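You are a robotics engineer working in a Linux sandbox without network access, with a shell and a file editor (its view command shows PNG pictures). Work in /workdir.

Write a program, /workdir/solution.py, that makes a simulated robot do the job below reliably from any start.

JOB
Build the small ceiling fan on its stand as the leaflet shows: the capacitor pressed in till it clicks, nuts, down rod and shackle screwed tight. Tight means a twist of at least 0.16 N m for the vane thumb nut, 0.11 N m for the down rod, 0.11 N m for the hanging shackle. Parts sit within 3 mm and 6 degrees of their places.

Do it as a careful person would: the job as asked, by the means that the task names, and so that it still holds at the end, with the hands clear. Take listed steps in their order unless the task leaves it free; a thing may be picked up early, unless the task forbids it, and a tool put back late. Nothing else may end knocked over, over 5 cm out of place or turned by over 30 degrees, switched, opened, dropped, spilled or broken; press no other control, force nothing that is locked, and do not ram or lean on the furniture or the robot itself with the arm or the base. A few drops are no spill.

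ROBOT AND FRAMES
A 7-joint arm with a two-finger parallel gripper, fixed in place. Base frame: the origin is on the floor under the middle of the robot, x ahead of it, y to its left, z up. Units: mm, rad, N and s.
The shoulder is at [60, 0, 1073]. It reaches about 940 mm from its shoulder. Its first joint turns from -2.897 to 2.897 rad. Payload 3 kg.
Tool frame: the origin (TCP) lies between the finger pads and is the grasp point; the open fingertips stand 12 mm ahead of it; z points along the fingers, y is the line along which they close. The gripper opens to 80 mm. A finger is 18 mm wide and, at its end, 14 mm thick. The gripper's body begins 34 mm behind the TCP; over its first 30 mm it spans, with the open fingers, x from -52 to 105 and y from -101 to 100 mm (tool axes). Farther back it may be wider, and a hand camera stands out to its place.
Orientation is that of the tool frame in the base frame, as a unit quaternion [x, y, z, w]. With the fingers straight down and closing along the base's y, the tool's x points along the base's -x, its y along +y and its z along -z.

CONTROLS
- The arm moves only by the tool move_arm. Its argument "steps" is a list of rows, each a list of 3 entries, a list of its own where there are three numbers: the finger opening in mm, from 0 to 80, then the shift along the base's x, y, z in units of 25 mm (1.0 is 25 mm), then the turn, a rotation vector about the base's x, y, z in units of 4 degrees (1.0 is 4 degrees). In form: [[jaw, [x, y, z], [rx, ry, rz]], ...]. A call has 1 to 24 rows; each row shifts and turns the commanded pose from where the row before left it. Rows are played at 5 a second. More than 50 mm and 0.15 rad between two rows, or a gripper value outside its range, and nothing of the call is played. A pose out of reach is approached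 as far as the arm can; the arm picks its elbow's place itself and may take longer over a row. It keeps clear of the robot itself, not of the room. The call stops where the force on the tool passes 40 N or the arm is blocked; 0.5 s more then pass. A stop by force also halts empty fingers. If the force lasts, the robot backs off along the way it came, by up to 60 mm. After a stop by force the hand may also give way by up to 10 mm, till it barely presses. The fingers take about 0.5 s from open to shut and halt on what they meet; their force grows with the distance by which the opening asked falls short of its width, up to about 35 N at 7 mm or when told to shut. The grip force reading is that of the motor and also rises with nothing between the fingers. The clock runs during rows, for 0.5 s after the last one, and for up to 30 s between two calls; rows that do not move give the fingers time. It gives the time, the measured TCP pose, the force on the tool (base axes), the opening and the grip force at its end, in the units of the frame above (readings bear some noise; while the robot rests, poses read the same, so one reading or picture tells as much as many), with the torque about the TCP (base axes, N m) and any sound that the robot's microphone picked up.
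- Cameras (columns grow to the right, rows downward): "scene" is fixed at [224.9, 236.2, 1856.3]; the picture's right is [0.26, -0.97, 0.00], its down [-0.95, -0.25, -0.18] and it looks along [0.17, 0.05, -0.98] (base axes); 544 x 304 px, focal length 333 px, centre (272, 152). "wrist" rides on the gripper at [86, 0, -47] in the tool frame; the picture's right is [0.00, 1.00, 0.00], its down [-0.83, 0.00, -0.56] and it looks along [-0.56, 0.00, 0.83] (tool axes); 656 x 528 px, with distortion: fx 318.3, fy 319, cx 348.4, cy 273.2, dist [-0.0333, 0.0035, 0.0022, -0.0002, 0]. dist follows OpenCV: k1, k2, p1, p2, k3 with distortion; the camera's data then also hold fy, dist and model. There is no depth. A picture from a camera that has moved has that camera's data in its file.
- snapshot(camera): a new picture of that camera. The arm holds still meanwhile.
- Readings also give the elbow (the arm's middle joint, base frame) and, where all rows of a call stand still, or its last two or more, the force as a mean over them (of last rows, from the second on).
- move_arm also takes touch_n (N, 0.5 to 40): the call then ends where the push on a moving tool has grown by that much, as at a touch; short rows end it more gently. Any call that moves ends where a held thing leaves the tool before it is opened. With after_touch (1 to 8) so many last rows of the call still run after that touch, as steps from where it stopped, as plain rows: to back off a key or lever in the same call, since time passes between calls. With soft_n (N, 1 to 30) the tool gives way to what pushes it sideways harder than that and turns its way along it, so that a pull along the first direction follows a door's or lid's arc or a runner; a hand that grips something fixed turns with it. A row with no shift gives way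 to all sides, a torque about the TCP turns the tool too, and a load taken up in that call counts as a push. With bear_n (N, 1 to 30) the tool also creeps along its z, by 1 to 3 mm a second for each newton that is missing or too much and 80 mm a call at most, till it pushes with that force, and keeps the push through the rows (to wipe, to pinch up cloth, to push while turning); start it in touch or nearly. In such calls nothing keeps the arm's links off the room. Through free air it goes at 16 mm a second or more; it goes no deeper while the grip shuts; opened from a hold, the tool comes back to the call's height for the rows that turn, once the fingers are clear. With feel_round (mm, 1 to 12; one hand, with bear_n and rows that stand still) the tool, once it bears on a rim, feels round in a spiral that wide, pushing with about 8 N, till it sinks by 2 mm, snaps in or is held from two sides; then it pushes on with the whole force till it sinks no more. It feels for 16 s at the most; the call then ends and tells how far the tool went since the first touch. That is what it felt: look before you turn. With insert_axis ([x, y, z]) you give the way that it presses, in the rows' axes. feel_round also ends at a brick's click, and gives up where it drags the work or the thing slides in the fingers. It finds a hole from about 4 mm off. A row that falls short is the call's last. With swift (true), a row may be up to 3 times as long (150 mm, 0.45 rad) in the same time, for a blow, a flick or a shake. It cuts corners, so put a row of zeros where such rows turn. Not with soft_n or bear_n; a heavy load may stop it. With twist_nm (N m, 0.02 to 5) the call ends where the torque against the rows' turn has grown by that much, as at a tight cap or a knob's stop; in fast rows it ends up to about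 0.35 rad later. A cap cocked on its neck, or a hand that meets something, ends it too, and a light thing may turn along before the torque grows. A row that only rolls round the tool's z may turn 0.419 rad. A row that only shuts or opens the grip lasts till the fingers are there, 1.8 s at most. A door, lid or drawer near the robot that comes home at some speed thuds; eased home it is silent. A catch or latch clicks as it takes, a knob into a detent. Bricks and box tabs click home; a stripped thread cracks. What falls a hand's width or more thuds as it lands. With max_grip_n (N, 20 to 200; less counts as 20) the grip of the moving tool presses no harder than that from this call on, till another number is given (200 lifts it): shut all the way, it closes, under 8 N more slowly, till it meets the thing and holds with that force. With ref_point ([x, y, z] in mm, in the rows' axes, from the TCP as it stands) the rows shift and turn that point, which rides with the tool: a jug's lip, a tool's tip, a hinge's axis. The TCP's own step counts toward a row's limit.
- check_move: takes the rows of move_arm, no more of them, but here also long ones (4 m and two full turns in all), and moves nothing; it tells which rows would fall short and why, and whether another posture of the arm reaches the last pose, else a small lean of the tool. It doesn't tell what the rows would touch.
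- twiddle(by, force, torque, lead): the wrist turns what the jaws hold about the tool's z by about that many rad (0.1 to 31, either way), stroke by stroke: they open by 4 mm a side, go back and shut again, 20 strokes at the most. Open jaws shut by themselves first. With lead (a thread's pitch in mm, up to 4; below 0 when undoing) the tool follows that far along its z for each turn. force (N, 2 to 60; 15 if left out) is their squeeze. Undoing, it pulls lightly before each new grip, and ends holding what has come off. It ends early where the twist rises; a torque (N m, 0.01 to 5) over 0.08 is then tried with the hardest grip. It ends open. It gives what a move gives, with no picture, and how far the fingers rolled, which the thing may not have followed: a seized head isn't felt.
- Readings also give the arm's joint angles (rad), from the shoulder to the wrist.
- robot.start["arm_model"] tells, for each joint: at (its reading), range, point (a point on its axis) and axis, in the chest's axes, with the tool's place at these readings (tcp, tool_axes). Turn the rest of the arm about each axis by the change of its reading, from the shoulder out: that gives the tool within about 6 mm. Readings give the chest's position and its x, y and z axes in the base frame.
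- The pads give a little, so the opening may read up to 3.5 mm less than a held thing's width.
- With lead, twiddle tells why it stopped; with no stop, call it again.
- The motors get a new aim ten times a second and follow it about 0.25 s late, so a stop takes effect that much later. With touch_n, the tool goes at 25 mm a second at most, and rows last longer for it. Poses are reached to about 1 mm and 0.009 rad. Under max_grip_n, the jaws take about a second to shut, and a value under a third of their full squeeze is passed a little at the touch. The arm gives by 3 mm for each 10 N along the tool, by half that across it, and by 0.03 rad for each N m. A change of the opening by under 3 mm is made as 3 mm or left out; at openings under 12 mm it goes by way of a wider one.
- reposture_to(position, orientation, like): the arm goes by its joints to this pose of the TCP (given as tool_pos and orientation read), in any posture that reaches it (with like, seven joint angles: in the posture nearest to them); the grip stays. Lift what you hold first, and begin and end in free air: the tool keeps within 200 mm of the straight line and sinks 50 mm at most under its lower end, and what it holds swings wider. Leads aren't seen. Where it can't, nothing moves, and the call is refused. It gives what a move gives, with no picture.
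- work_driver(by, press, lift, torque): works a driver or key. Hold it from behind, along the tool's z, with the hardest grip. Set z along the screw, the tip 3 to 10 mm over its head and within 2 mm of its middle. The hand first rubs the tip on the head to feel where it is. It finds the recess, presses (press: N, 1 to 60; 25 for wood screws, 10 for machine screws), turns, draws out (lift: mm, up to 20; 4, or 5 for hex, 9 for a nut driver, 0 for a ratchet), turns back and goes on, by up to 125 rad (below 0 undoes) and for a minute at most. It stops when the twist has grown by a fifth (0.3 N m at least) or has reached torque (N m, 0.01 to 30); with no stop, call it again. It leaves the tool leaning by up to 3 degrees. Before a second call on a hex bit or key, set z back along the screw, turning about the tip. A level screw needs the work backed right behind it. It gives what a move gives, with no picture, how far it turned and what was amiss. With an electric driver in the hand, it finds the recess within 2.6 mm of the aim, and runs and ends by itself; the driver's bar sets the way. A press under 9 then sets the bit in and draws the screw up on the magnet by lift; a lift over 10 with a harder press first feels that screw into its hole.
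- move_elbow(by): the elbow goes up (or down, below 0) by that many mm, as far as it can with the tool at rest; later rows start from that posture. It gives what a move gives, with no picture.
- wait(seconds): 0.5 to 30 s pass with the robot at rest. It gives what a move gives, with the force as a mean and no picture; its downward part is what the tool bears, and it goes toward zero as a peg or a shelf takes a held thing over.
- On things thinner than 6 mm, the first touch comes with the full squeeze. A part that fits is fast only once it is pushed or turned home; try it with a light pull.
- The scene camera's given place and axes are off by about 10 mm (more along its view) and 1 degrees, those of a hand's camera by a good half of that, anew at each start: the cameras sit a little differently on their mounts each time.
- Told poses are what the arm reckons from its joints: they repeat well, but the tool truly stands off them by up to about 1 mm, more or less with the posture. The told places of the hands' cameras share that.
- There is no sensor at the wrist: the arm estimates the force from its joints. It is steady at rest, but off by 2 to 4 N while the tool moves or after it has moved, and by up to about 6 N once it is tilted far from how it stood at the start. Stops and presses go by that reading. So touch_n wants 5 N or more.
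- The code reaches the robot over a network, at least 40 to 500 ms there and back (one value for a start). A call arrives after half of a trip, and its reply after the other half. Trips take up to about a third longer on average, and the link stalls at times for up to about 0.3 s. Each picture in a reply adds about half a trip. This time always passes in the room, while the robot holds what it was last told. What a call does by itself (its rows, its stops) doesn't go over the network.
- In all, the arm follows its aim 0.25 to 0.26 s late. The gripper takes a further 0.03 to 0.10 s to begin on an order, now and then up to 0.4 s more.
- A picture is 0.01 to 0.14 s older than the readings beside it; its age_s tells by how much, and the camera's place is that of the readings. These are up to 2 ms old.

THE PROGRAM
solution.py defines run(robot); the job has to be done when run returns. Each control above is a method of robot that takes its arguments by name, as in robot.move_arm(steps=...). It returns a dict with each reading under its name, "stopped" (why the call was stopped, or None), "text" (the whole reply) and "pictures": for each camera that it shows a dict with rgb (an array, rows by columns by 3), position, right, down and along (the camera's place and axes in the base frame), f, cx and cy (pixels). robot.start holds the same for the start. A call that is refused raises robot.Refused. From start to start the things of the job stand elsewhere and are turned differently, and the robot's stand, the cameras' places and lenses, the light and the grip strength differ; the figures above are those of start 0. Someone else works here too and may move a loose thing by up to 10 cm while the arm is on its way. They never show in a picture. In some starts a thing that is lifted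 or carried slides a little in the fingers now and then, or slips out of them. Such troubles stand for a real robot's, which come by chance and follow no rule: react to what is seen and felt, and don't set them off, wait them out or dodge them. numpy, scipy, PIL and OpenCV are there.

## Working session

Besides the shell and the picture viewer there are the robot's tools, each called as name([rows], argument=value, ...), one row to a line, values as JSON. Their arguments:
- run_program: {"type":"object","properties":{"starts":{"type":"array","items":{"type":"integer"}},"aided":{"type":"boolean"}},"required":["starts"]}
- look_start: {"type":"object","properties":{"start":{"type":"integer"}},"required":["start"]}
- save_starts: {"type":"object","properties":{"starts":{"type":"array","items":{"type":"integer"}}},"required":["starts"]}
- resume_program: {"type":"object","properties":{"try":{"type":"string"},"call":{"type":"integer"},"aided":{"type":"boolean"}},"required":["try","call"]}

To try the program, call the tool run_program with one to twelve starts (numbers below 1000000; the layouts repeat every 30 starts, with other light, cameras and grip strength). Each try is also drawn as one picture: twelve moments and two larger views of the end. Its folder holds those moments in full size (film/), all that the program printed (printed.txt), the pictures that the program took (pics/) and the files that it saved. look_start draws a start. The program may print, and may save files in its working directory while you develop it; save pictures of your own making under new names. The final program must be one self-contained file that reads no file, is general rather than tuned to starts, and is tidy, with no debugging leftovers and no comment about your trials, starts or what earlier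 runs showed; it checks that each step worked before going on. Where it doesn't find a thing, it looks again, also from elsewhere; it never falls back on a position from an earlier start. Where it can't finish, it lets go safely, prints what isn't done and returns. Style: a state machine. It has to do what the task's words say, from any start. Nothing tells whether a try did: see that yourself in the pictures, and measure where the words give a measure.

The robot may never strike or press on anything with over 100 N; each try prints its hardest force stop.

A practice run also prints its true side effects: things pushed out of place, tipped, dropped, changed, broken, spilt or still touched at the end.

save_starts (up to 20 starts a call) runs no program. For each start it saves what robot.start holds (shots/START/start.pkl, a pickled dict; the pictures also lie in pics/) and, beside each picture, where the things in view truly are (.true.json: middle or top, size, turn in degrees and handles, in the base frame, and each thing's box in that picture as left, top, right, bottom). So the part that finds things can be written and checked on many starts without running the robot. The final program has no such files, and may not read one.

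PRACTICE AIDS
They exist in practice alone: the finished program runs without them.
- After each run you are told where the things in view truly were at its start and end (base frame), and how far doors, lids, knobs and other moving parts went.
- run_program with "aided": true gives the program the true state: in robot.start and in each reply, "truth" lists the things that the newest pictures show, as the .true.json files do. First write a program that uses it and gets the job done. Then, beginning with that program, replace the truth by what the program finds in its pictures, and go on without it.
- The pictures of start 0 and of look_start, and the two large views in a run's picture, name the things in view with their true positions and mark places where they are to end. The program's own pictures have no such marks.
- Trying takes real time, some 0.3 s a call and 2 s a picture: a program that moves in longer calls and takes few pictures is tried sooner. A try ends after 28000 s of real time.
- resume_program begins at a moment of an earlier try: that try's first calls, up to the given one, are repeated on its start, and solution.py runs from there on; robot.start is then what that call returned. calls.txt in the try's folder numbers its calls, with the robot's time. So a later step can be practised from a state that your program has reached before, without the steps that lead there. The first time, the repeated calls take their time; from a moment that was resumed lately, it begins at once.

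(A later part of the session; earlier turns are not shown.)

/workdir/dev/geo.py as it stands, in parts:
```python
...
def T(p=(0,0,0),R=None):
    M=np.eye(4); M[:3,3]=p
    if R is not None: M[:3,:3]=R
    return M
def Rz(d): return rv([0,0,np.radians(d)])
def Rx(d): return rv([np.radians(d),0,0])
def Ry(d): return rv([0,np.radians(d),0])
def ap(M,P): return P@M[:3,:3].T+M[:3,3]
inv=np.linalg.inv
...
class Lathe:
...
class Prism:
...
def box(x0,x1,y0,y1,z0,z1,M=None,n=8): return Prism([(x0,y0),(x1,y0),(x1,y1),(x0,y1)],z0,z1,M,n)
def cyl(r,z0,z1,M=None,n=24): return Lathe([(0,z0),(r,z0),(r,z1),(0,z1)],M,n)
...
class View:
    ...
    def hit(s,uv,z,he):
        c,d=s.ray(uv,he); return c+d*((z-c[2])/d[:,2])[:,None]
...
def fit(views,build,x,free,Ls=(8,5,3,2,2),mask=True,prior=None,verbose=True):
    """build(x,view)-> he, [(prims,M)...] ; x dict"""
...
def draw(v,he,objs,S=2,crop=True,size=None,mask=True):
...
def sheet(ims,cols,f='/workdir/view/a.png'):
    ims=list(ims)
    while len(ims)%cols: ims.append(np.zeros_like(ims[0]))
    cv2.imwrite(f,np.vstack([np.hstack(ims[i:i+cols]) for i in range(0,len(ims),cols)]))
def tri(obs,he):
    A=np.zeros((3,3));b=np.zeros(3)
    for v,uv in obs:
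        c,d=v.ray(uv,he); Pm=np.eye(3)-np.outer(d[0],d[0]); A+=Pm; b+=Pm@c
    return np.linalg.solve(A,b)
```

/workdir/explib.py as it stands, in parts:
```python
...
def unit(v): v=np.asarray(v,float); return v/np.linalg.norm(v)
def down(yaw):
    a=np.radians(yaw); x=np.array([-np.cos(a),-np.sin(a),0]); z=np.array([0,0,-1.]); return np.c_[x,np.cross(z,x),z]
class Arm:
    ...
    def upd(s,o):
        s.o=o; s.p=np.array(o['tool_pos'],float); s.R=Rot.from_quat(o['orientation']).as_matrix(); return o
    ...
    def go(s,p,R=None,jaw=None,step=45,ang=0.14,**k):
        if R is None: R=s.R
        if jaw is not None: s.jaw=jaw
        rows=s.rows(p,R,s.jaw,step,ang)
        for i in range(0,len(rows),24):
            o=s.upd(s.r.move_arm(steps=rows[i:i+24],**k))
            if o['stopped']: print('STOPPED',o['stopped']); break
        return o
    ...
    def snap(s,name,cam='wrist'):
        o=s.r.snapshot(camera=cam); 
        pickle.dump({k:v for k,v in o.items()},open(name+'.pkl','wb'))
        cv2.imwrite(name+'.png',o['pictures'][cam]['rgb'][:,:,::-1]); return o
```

```bash
cd /workdir/dev; cat > m2.py <<'E'
from geo import *
import json
r='../runs/006_start0/'
V=[View(r+f'm{i}.pkl') for i in range(6)]
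he=np.array([-2.2,-3.9,10.75,.23,.11,1.17])
print('rim',[np.linalg.norm(V[4].hit([uv],812,he)[0,:2]-[474.3,444]) for uv in [(181,345),(520,345),(350,516),(350,178)]])
print('pin',tri([(V[1],(350,252)),(V[2],(312,281)),(V[3],(392,279))],he))
print('sock',tri([(V[1],(350,368)),(V[2],(471,309)),(V[3],(233,310)),(V[4],(352,400))],he))
print('post',[tri([(V[4],a),(V[0],b)],he) for a,b in [((323,26),(333,109)),((374,26),(366,109))]], V[4].hit([(323,26),(374,26),(325,51),(372,51)],812,he))
HE=['h%d'%i for i in range(6)]
x=dict(zip(HE,he)); x.update(x=474.3,y=444,z=812,yaw=45,R=88,ch=3,sr=74,sh=15,srad=3,pr=53,ph=9,prad=2.5,cr=5,cH=13,kx=26,kr=13,ki=10.5,kh=7,po0=152,po1=164,pw=13,pz=0,f=0,cx=0,cy=0)
def build(x,v):
    g=lambda k:x[k]
    pr=[Lathe([(0,-20),(x['R'],-20),(x['R'],-x['ch']),(x['R']-x['ch'],0),(0,0)],n=120),cyl(x['cr'],0,x['cH']),
        Lathe([(x['ki'],0),(x['kr'],0),(x['kr'],x['kh']),(x['ki'],x['kh'])],T([x['kx'],0,0]))]
    for a in(180,60,-60):
        A=T(R=Rz(a)); pr+=[cyl(x['srad'],0,x['sh'],A@T([x['sr'],0,0]),12),cyl(x['prad'],0,x['ph'],A@T([x['pr'],0,0]),12),box(x['po0'],x['po1'],-x['pw'],x['pw'],-62,x['pz'],A)]
    return np.array([x[k] for k in HE+['f','cx','cy']]),[(pr,T([x['x'],x['y'],x['z']],Rz(x['yaw'])))]
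if __name__=='__main__':
    sheet([draw(v,*build(x,v),size=600) for v in V],3)
E
python3 m2.py
```

```text
rim [np.float64(87.54320213581569), np.float64(88.02444541796211), np.float64(87.24925016265881), np.float64(87.60098537976025)]
pin [436.56 406.64 820.48]
sock [492.53 461.75 816.77]
post [array([359.97, 313.31, 805.94]), array([341.3 , 333.29, 806.69])] [[363.09 316.99 812.  ]
 [344.44 336.17 812.  ]
 [372.13 327.2  812.  ]
 [355.02 344.81 812.  ]]
```

View /workdir/view/a.png

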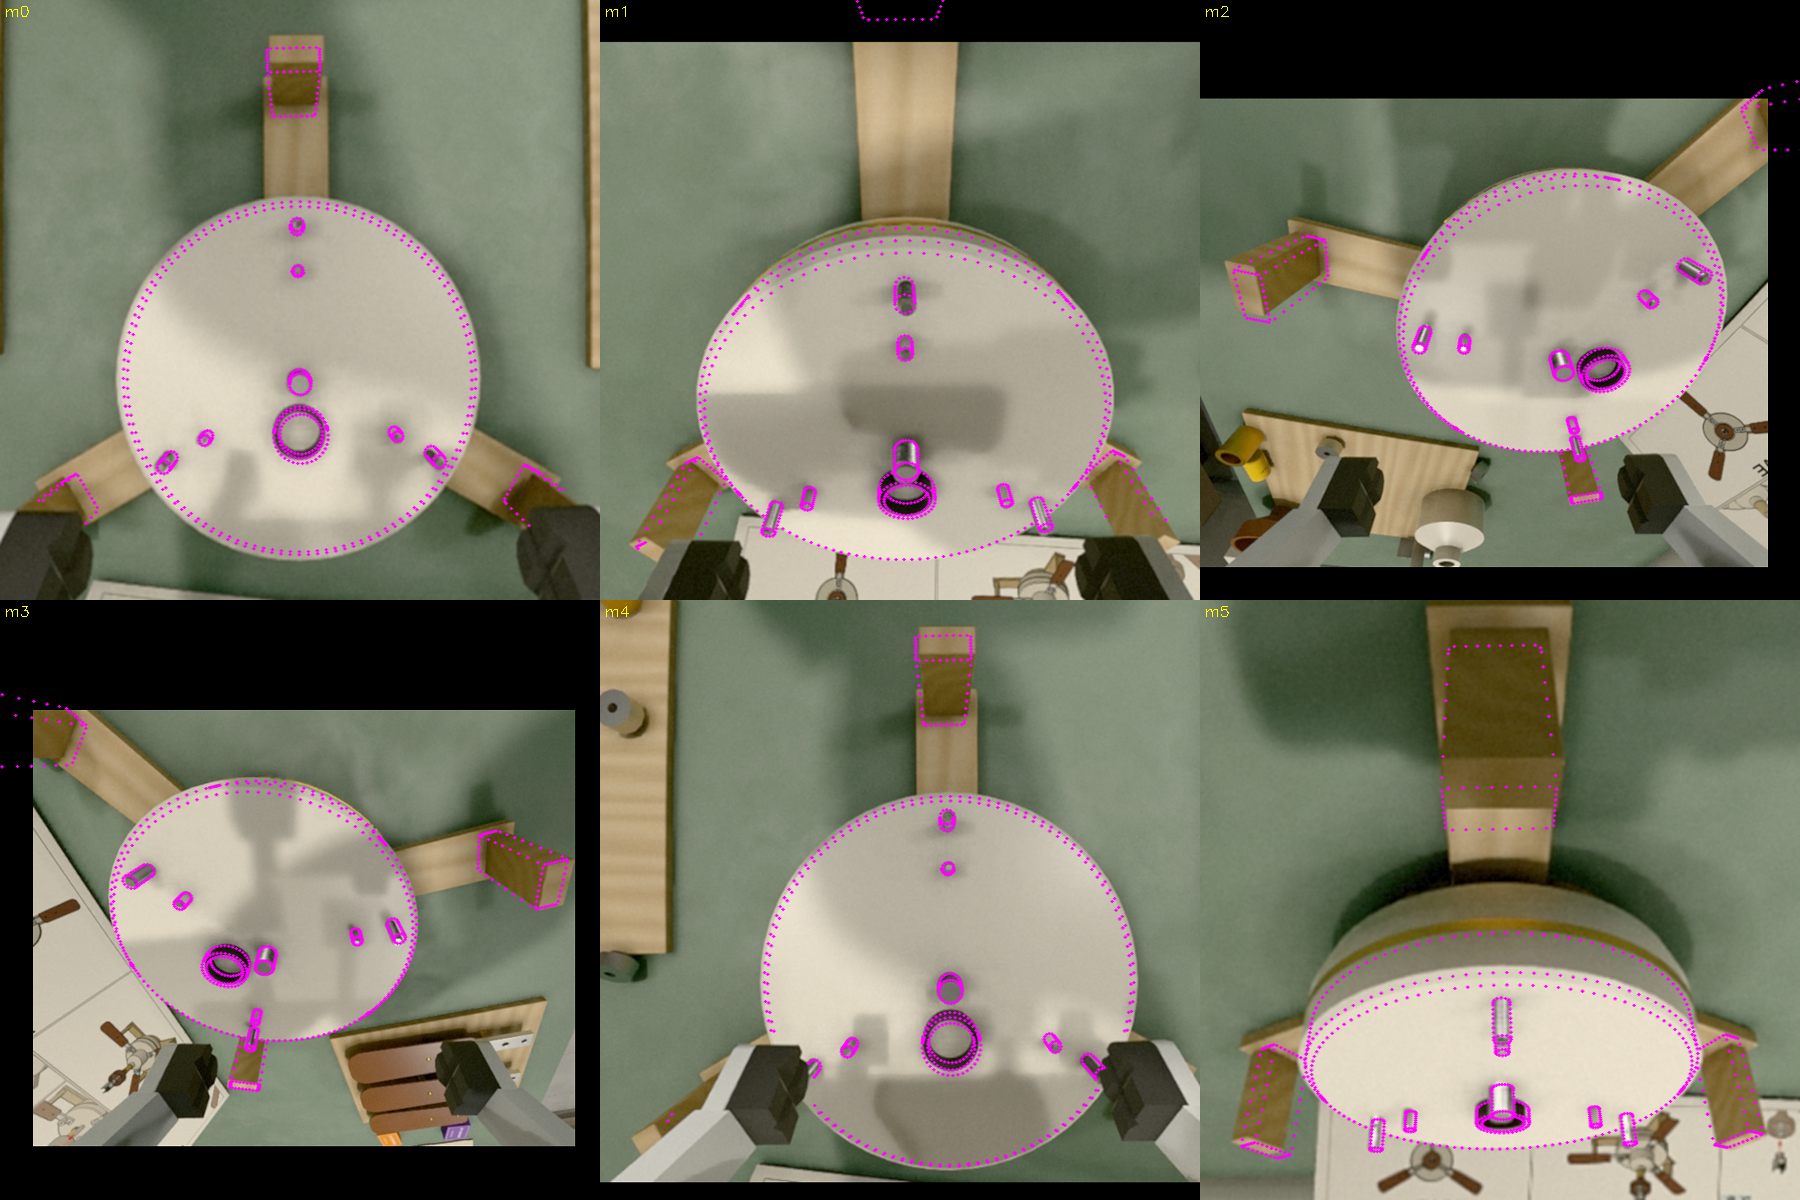

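```bash
cd /workdir/dev; cat > m3.py <<'E'
from m2 import *
x.update(R=90,ch=3,chz=3,po0=158,po1=172,pz=0,lz=-62,lw=18,ll=178,b0=-18,b1=-25,bot=-45)
def build(x,v):
    pr=[Lathe([(0,-50),(x['R'],-50),(x['R'],x['b1']),(x['R'],x['b0']),(x['R'],-x['chz']),(x['R']-x['ch'],0),(0,0)],n=120),cyl(x['cr'],0,x['cH']),
        Lathe([(x['ki'],0),(x['kr'],0),(x['kr'],x['kh']),(x['ki'],x['kh'])],T([x['kx'],0,0]))]
    for a in(180,60,-60):
        A=T(R=Rz(a)); pr+=[cyl(x['srad'],0,x['sh'],A@T([x['sr'],0,0]),12),cyl(x['prad'],0,x['ph'],A@T([x['pr'],0,0]),12),box(x['po0'],x['po1'],-x['pw'],x['pw'],x['lz'],x['pz'],A),box(40,x['ll'],-x['lw'],x['lw'],-72,x['lz'],A)]
    return np.array([x[k] for k in HE+['f','cx','cy']]),[(pr,T([x['x'],x['y'],x['z']],Rz(x['yaw'])))]
if __name__=='__main__':
    free=[k for k in x if k not in('f','cx','cy','bot')]
    x=fit(V,build,x,free,Ls=(6,4,3,2,2))
    pickle.dump(x,open('mx.pkl','wb'))
    fit(V,build,x,free+['f','cx','cy'],Ls=(2,2))
    sheet([draw(v,*build(x,v),size=600) for v in V],3)
E
time python3 m3.py
```

```text
rim [np.float64(87.54320213581569), np.float64(88.02444541796211), np.float64(87.24925016265881), np.float64(87.60098537976025)]
pin [436.56 406.64 820.48]
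sock [492.53 461.75 816.77]
post [array([359.97, 313.31, 805.94]), array([341.3 , 333.29, 806.69])] [[363.09 316.99 812.  ]
 [344.44 336.17 812.  ]
 [372.13 327.2  812.  ]
 [355.02 344.81 812.  ]]
medres 0.29 n 4948 h0=-2.43(0.04) h1=-3.70(0.04) h2=4.80(0.11) h3=0.16(0.01) h4=0.32(0.01) h5=0.23(0.02) x=474.95(0.02) y=445.72(0.02) z=811.82(0.04) yaw=45.21(0.02) R=93.10(0.06) ch=3.10(0.03) sr=76.08(0.05) sh=16.52(0.07) srad=2.91(0.02) pr=55.06(0.04) ph=9.65(0.06) prad=2.44(0.02) cr=5.78(0.03) cH=14.97(0.08) kx=25.01(0.04) kr=12.72(0.02) ki=10.33(0.03) kh=7.35(0.06) po0=161.22(0.10) po1=175.04(0.11) pw=13.74(0.03) pz=-0.84(0.05) chz=3.15(0.05) lz=-60.01(0.08) lw=19.71(0.04) ll=179.68(0.12) b0=-19.33(0.09) b1=-24.19(0.10)
medres 0.30 n 4947 h0=-2.44(0.04) h1=-3.64(0.04) h2=5.13(0.12) h3=0.44(0.03) h4=0.21(0.02) h5=0.31(0.02) x=475.03(0.03) y=445.72(0.03) z=811.91(0.05) yaw=45.14(0.02) R=93.27(0.08) ch=3.15(0.03) sr=76.16(0.07) sh=16.51(0.06) srad=2.91(0.02) pr=55.11(0.05) ph=9.65(0.06) prad=2.44(0.02) cr=5.78(0.03) cH=14.98(0.08) kx=25.03(0.04) kr=12.72(0.02) ki=10.34(0.03) kh=7.38(0.06) po0=161.67(0.14) po1=175.33(0.14) pw=13.78(0.03) pz=-0.84(0.05) chz=3.20(0.05) lz=-60.05(0.08) lw=19.75(0.05) ll=180.28(0.17) b0=-19.35(0.09) b1=-24.22(0.10) f=-0.39(0.07) cx=-0.68(0.11) cy=-1.59(0.16)
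real	0m9.167s
user	0m9.833s
sys	0m0.269s
```

View /workdir/view/a.png

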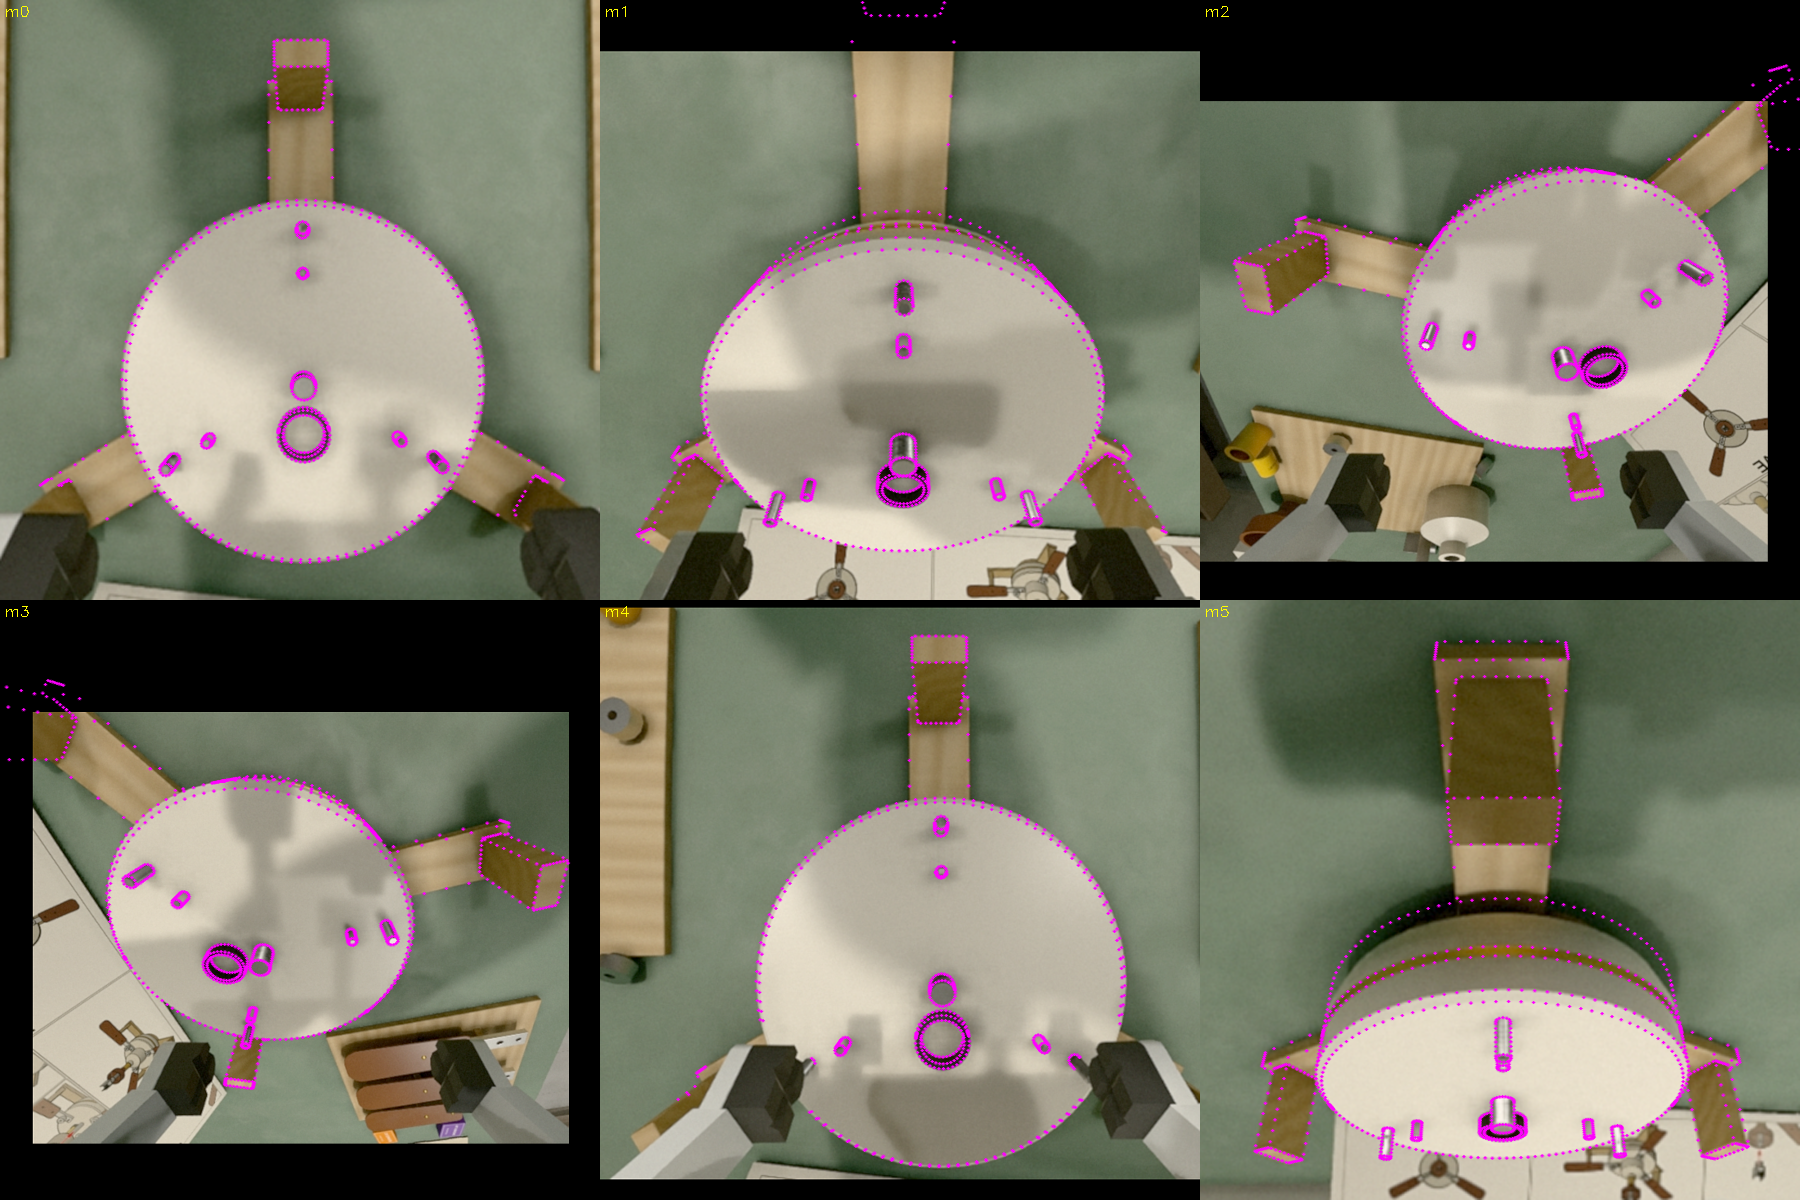

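```bash
cd /workdir/dev; cat > v1.py <<'E'
from geo import *
r='../runs/006_start0/'
V=[View(r+f'v{i}.pkl') for i in range(4)]
mx=pickle.load(open('mx.pkl','rb')); he=np.array([mx['h%d'%i] for i in range(6)])
F=T([171.3,585,0],Rz(45)); L=lambda p:ap(inv(F),p)
print('hole1',L(tri([(V[0],(349,157)),(V[1],(350,257)),(V[2],(537,279)),(V[3],(493,277))],he)))
print('hole2',L(tri([(V[0],(349,182)),(V[1],(350,295)),(V[2],(498,279)),(V[3],(463,278))],he)))
print('riv1',L(tri([(V[0],(349,242)),(V[1],(349,368)),(V[2],(406,282)),(V[3],(392,282))],he)))
print('riv2',L(tri([(V[0],(349,293)),(V[1],(348,411)),(V[2],(328,282)),(V[3],(333,283))],he)))
print(L(V[0].hit([(336,146),(363,146),(336,222),(363,222),(319,235),(380,235),(316,385),(384,385),(350,411),(350,224)],766,he)))
ims=[]
for i,c in((3,(430,170)),(3,(450,270)),(1,(350,300)),(2,(480,290)),(3,(170,260)),(1,(350,440))):
    im=V[i].rgb[c[1]-80:c[1]+80,c[0]-80:c[0]+80,::-1]; ims.append(cv2.resize((255*(im/255.)**.6).astype('u1'),(560,560),interpolation=cv2.INTER_CUBIC))
sheet(ims,3)
E
python3 v1.py
```

```text
hole1 [-98.16   0.07 764.99]
hole2 [-77.35   0.13 765.34]
riv1 [-28.46  -0.06 768.12]
riv2 [ 11.62  -0.39 768.61]
[[-106.29  -10.1   766.  ]
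 [-106.27   11.63  766.  ]
 [ -45.02  -10.43  766.  ]
 [ -44.93   11.18  766.  ]
 [ -34.7   -24.06  766.  ]
 [ -34.47   24.74  766.  ]
 [  84.96  -27.23  766.  ]
 [  85.53   27.27  766.  ]
 [ 106.16   -0.14  766.  ]
 [ -43.37    0.76  766.  ]]
```

View /workdir/view/a.png

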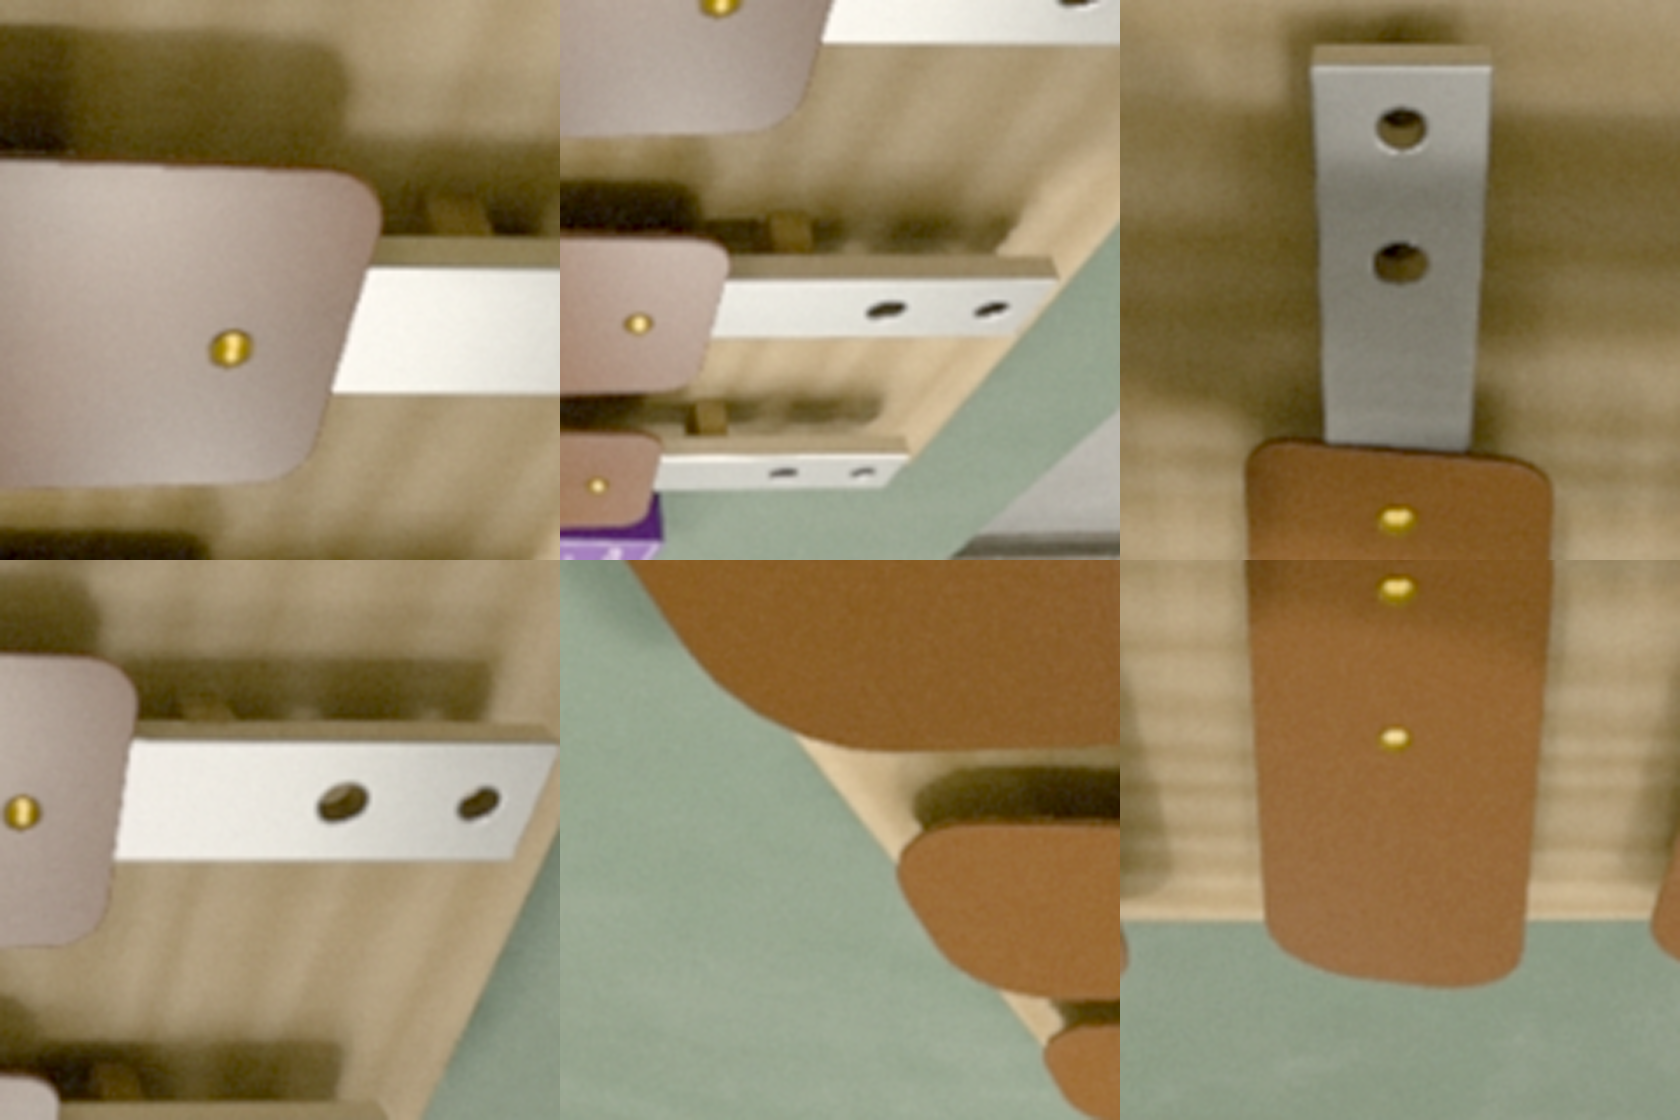

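```bash
cd /workdir/dev; cat > v2.py <<'E'
from geo import *
r='../runs/006_start0/'
V=[View(r+f'v{i}.pkl') for i in range(4)]
mx=pickle.load(open('mx.pkl','rb')); he=np.array([mx['h%d'%i] for i in range(6)])
def outline(x):
    P=[]
    for sg in(1,-1):
        Q=[(x['b0']+x['r0']*(1-np.cos(a)),sg*(x['w0']-x['r0']+x['r0']*np.sin(a))) for a in np.linspace(0,np.pi/2,4)]
        Q+=[(x['b1']-x['r1']+x['r1']*np.sin(a),sg*(x['w1']-x['r1']+x['r1']*np.cos(a))) for a in np.linspace(0,np.pi/2,6)]
        P+=Q[::sg]
    return P
def vane(x):
    return [box(x['i0'],200,-x['iw'],x['iw'],-x['it'],0,n=24),Lathe([(x['h1'],-x['it']),(x['h1']+.01,-x['it']),(x['h1']+.01,.01),(x['h1'],.01)],T([55,0,0]),16),
     Lathe([(x['h2'],-x['it']),(x['h2']+.01,-x['it']),(x['h2']+.01,.01),(x['h2'],.01)],T([x['hx'],0,0]),16),
     Prism(outline(x),-x['bt'],0,T([0,0,x['bz']],Rx(x['pit'])),n=6,vert=False),cyl(x['rr'],0,x['bz']+.5,T([x['rv0'],0,0]),10),cyl(x['rr'],0,x['bz']+.5,T([x['rv1'],0,0]),10)]
x=dict(i0=47,iw=11,it=5,h1=3.2,h2=3.7,hx=76,b0=110,b1=260,w0=24,w1=28,r0=7,r1=20,bt=2,bz=2.5,pit=-8,rr=2.5,rv0=125,rv1=165,z=765.2,yaw=45)
for i,k in enumerate((-1,0,1)):
    p=ap(T([171.3,585,0],Rz(45)),np.array([-153.2,85*k,0])); x[f'x{i}'],x[f'y{i}']=p[:2]
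def build(x,v): return he,[(vane(x),T([x[f'x{i}'],x[f'y{i}'],x['z']],Rz(x['yaw']))) for i in range(3)]
x=fit(V,build,x,list(x),Ls=(6,4,3,2,2))
sheet([draw(v,*build(x,v),size=800) for v in V],2)
E
python3 v2.py; cp ../view/a.png ../view/b.png
cat > p1.py <<'E'
from geo import *
r='../runs/006_start0/'
V={n:View(r+n+'.pkl') for n in 'p0 c0 n0 cc0 n1 r0 r1 s0 m0 m2 m4'.split()}
mx=pickle.load(open('mx.pkl','rb')); he=np.array([mx['h%d'%i] for i in range(6)])
ims=[]
def do(f,x,names,fixed=(),Ls=(6,4,3,2,2)):
    vs=[V[n] for n in names.split()]
    def build(x,v): return he,[(f(x),T([x['x'],x['y'],x['z']],Rz(x.get('yaw',0))@Ry(x.get('tilt',0))@Rz(x.get('spin',0))))]
    x=fit(vs,build,x,[k for k in x if k not in fixed],Ls=Ls)
    ims.extend(draw(v,*build(x,v),size=300) for v in vs[:6]); ims.extend([ims[-1]*0]*(6-len(vs[:6])))
do(lambda x:[Lathe([(0,0),(x['R'],0),(x['R'],x['h1']),(x['rn'],x['h2']),(x['rn'],x['H']),(x['ri'],x['H']),(x['ri'],30),(0,30)])],dict(x=689.5,y=211,z=748,R=43.5,h1=42,rn=17,h2=55,H=68,ri=10.5),'p0 r0 r1 s0 m2 n1')
do(lambda x:[Lathe([(x['rh'],0),(x['rn'],0),(x['rn'],x['h0']),(x['R'],x['h1']),(x['R'],x['H']),(x['ri'],x['H']),(x['ri'],x['h1']+2),(x['rh'],x['h0']+2)])],dict(x=584.5,y=-10,z=748,R=39,h0=12,h1=28,rn=15,H=48,ri=35,rh=10.5),'p0 cc0 r1 s0 r0',fixed=['z'])
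do(lambda x:[Lathe([(x['ri'],0),(x['R'],0),(x['R'],x['H']),(x['ri'],x['H'])])],dict(x=454.5,y=109,z=748,R=14,H=30,ri=10.5),'p0 c0 n0 m0 m2')
do(lambda x:[Lathe([(0,0),(x['R'],0),(x['R'],x['h1']),(x['r'],x['h1']),(x['r'],x['H']),(0,x['H'])])],dict(x=725.5,y=130,z=748,R=9,h1=156,r=5,H=169),'p0 r0 r1 s0')
do(lambda x:[Lathe([(x['ri'],0),(6,0),(6,x['h']),(x['R'],x['h']),(x['R'],x['H']),(x['ri'],x['H'])])],dict(x=509.5,y=176,z=748,R=12.5,h=5,H=14,ri=3),'p0 c0 n0 m0 m2 m4 s0',fixed=['z'])
do(lambda x:[Lathe([(0,-x['H']),(x['R']-x['c'],-x['H']),(x['R'],x['c']-x['H']),(x['R'],x['H']-x['c2']),(x['R']-x['c2'],x['H']),(0,x['H'])])],dict(x=487.5,y=80,z=758,R=10,H=18,c=1,c2=1,yaw=140,tilt=90),'p0 c0 n0 m0 cc0 s0')
sheet(ims,6)
E
python3 p1.py
```

```text
medres 0.33 n 6244 i0=46.20(0.03) iw=10.92(0.02) it=5.70(0.05) h1=2.92(0.02) h2=3.52(0.02) hx=76.03(0.04) b0=110.23(0.04) b1=260.12(0.04) w0=24.12(0.04) w1=28.20(0.03) r0=7.75(0.11) r1=20.15(0.10) bt=-0.00(0.03) bz=2.56(0.03) pit=7.22(0.04) rr=2.66(0.02) rv0=125.10(0.04) rv1=165.16(0.04) z=765.22(0.02) yaw=44.71(0.01) x0=122.40(0.03) y0=416.53(0.02) x1=62.57(0.03) y1=476.87(0.03) x2=2.59(0.03) y2=537.26(0.03)
medres 0.32 n 877 x=688.89(0.03) y=211.44(0.03) z=748.08(0.15) R=43.70(0.03) h1=39.65(0.16) rn=16.08(0.04) h2=53.76(0.19) H=67.65(0.16) ri=9.33(0.04)
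medres 0.44 n 698 x=584.62(0.03) y=-10.31(0.03) R=38.66(0.03) h0=10.03(0.11) h1=26.78(0.10) rn=15.00(5.00) H=48.08(0.06) ri=34.62(0.04) rh=9.80(0.05)
medres 0.67 n 523 x=454.57(0.03) y=108.44(0.02) z=746.90(0.12) R=14.04(0.02) H=30.08(0.12) ri=9.69(0.03)
medres 0.39 n 528 x=725.42(0.04) y=129.79(0.03) z=747.93(0.19) R=8.76(0.05) h1=154.28(0.21) r=5.18(0.03) H=168.87(0.21)
medres 0.35 n 677 x=510.41(0.03) y=176.68(0.03) R=12.29(0.03) h=2.76(0.08) H=12.85(0.04) ri=2.85(0.03)
medres 0.61 n 857 x=486.99(0.03) y=80.09(0.03) z=757.73(0.04) R=9.62(0.02) H=17.92(0.03) c=0.04(0.04) c2=1.17(0.03) yaw=139.59(0.08) tilt=87.64(0.13)
```

View /workdir/view/a.png

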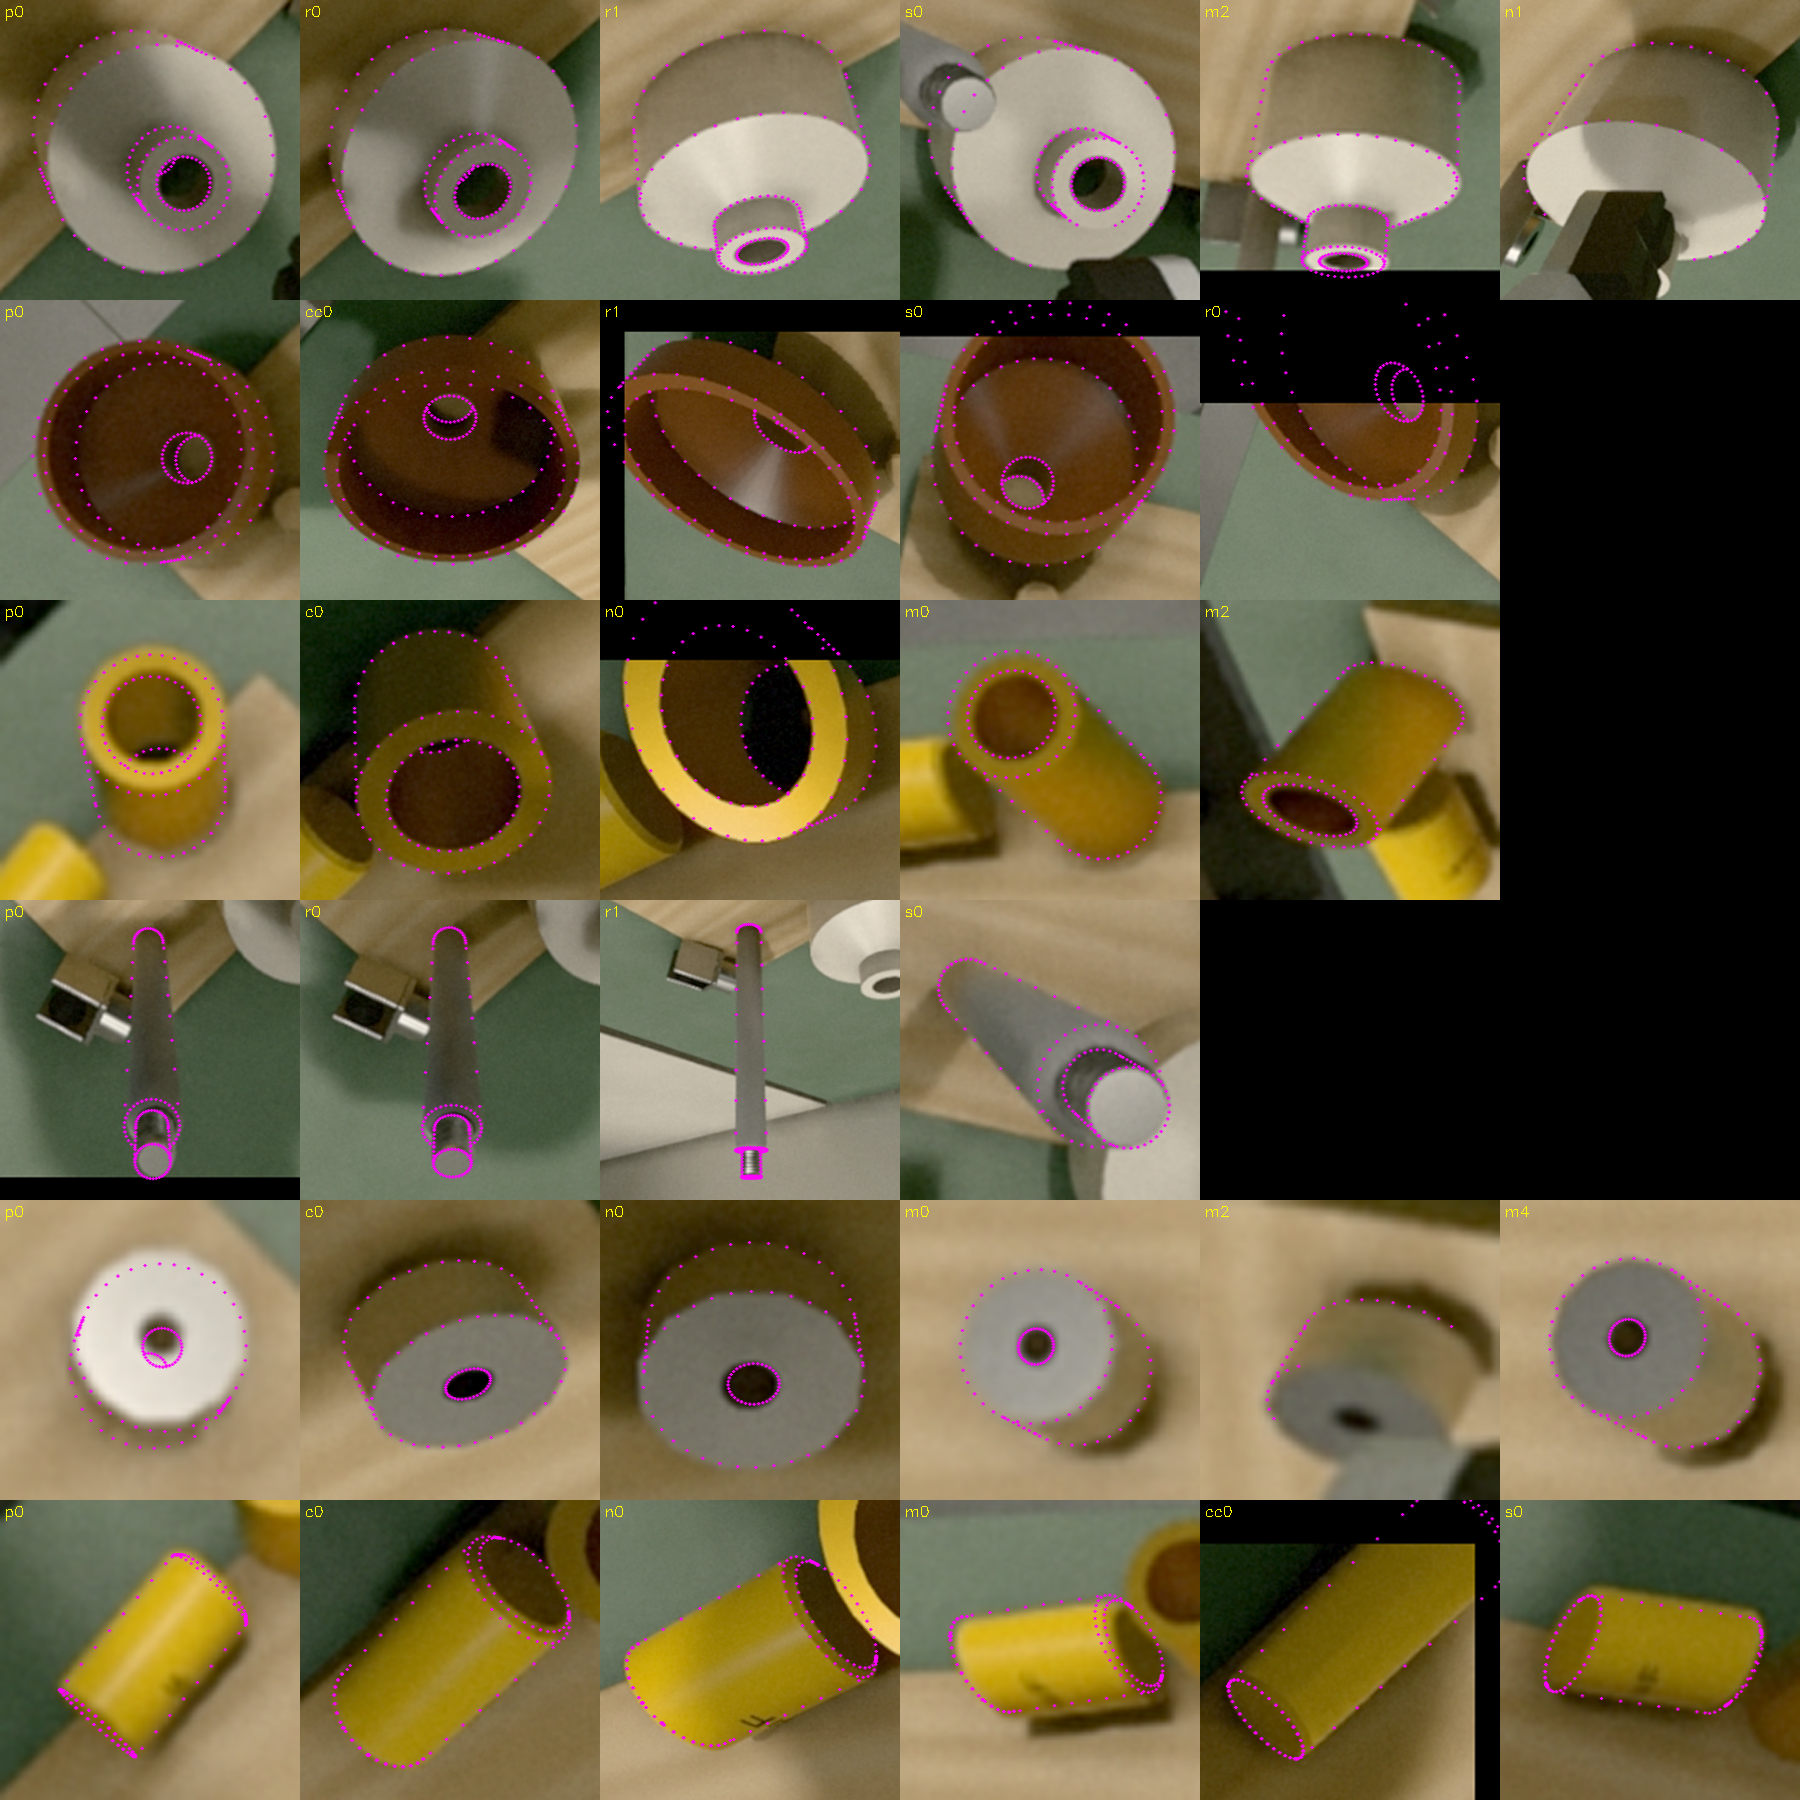

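```bash
cd /workdir/dev; python3 - <<'E'
import cv2,numpy as np
r='/workdir/runs/005_start0/'
def crop(n,x,y,w=70):
    im=cv2.imread(r+n+'.png'); im=cv2.copyMakeBorder(im,100,100,100,100,0)[y+100-w//2:y+100+w//2,x+100-w//2:x+100+w//2]
    im=(255*(im/255.)**.7).astype('u1')
    return cv2.resize(im,(400,400),interpolation=cv2.INTER_CUBIC)
rows=[[crop('leaf_0_150',355,282,50),crop('leaf_0_150',460,182,56),crop('leaf_1_150',354,103,50),crop('leaf_2_-50',73,135,50)],
[crop('leaf_2_-50',132,303,50),crop('leaf_2_-50',200,235,50),crop('leaf_2_-50',361,262,90),crop('leaf_1_150',356,320,80)]]
cv2.imwrite('/workdir/view/a.png',np.vstack([np.hstack(x) for x in rows]))
E
```

```text
(no output)
```

View /workdir/view/a.png

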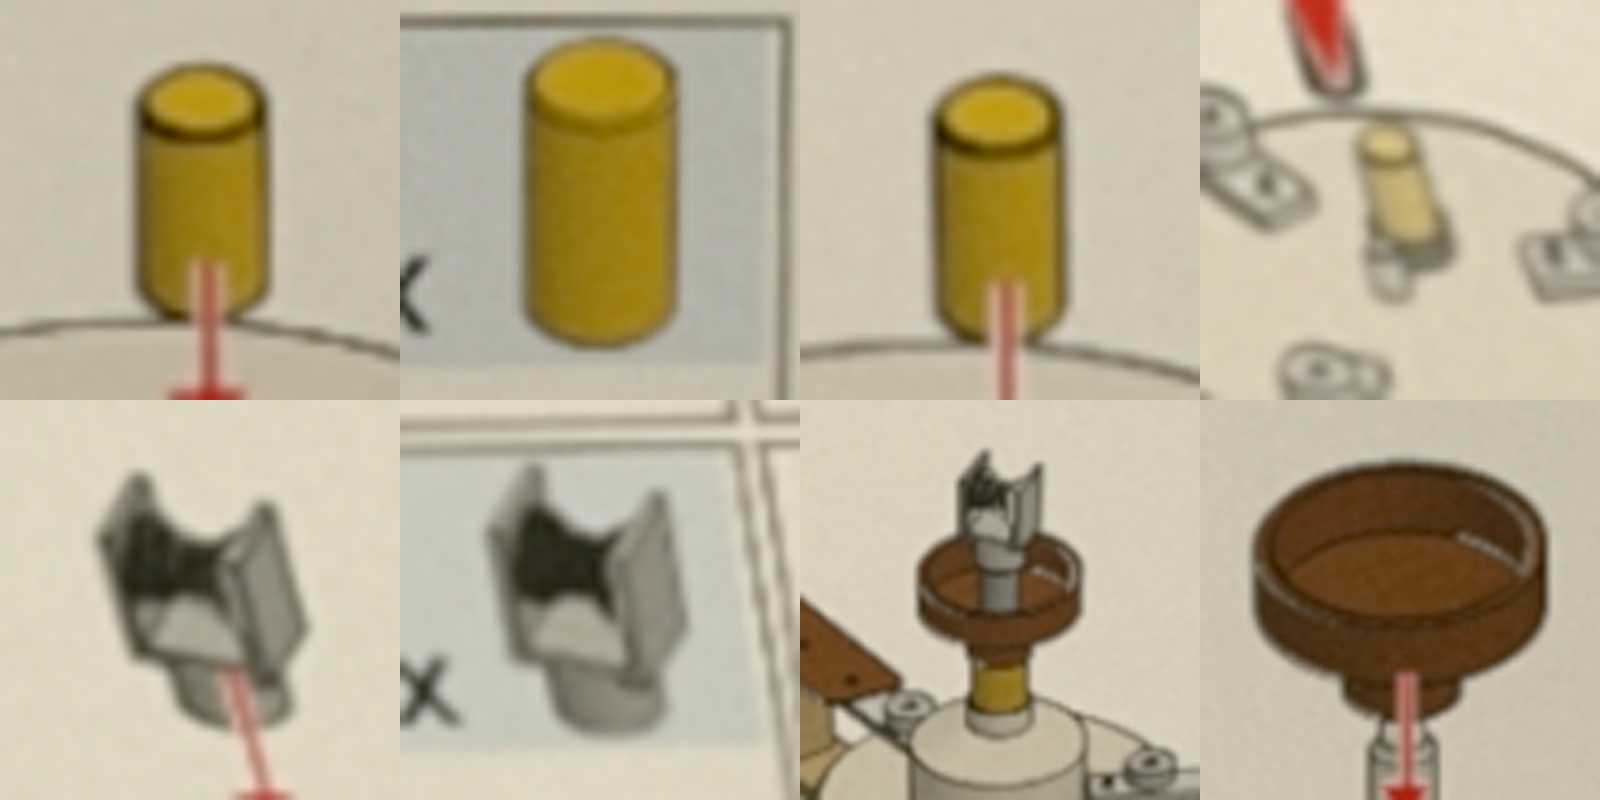

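```bash
cd /workdir; cat explib.py > solution.py; cat >> solution.py <<'E'
def pose(a,name):
    o=a.r.snapshot(camera='scene'); o['tool']=(a.p,a.R); pickle.dump(o,open(name+'.pkl','wb')); cv2.imwrite(name+'.png',o['pictures']['scene']['rgb'][:,:,::-1])
def run(robot):
    a=Arm(robot)
    a.go([474,446,1000],down(45))
    a.go([474,446,900],down(45))
    # small steps
    for d in [0,0,.3,.3,.3,.3,-.3,-.3,-.3,-.3,-.3,1,1,-1,-1,0]:
        o=robot.move_arm(steps=[[80,[d/25,0,0],[0,0,0]]]); print(d,o['time'],o['tool_pos'],o['orientation'],o['force'])
    for d in [.3,.3,.3,.3,-.3,-.3,-.3,-.3]:
        o=robot.move_arm(steps=[[80,[0,d/25,0],[0,0,0]]]); print('y',d,o['time'],o['tool_pos'],o['orientation'],o['force'])
    for d in [.2,.2,.2,.2,-.2,-.2,-.2,-.2]:
        o=robot.move_arm(steps=[[80,[0,0,0],[0,0,d/4]]]); print('rz',d,o['time'],o['tool_pos'],o['orientation'],o['joint angles'])
    a.upd(o)
    a.go([440,412,870],down(45))
    for j in (80,50,25,0):
        o=a.go(a.p,jaw=j); o=robot.move_arm(steps=[[j,[0,0,0],[0,0,0]]]*2); print(o['width'],o['gripper_force']); a.snap(f'f{j}')
    a.go([440,412,1100],jaw=80)
    z=unit([.5,.85,0]); 
    for k,roll in enumerate((0,90,-90)):
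        x=np.array([0,0,1.]); R=np.c_[x,np.cross(z,x),z]@Rot.from_rotvec([0,0,np.radians(roll)]).as_matrix()
        try:
            o=a.upd(robot.reposture_to(position=[330,340,1500],orientation=Rot.from_matrix(R).as_quat().tolist())); print(o['text'])
        except robot.Refused as e: print(e)
        pose(a,f'h{k}')
E
```

```text
(no output)
```

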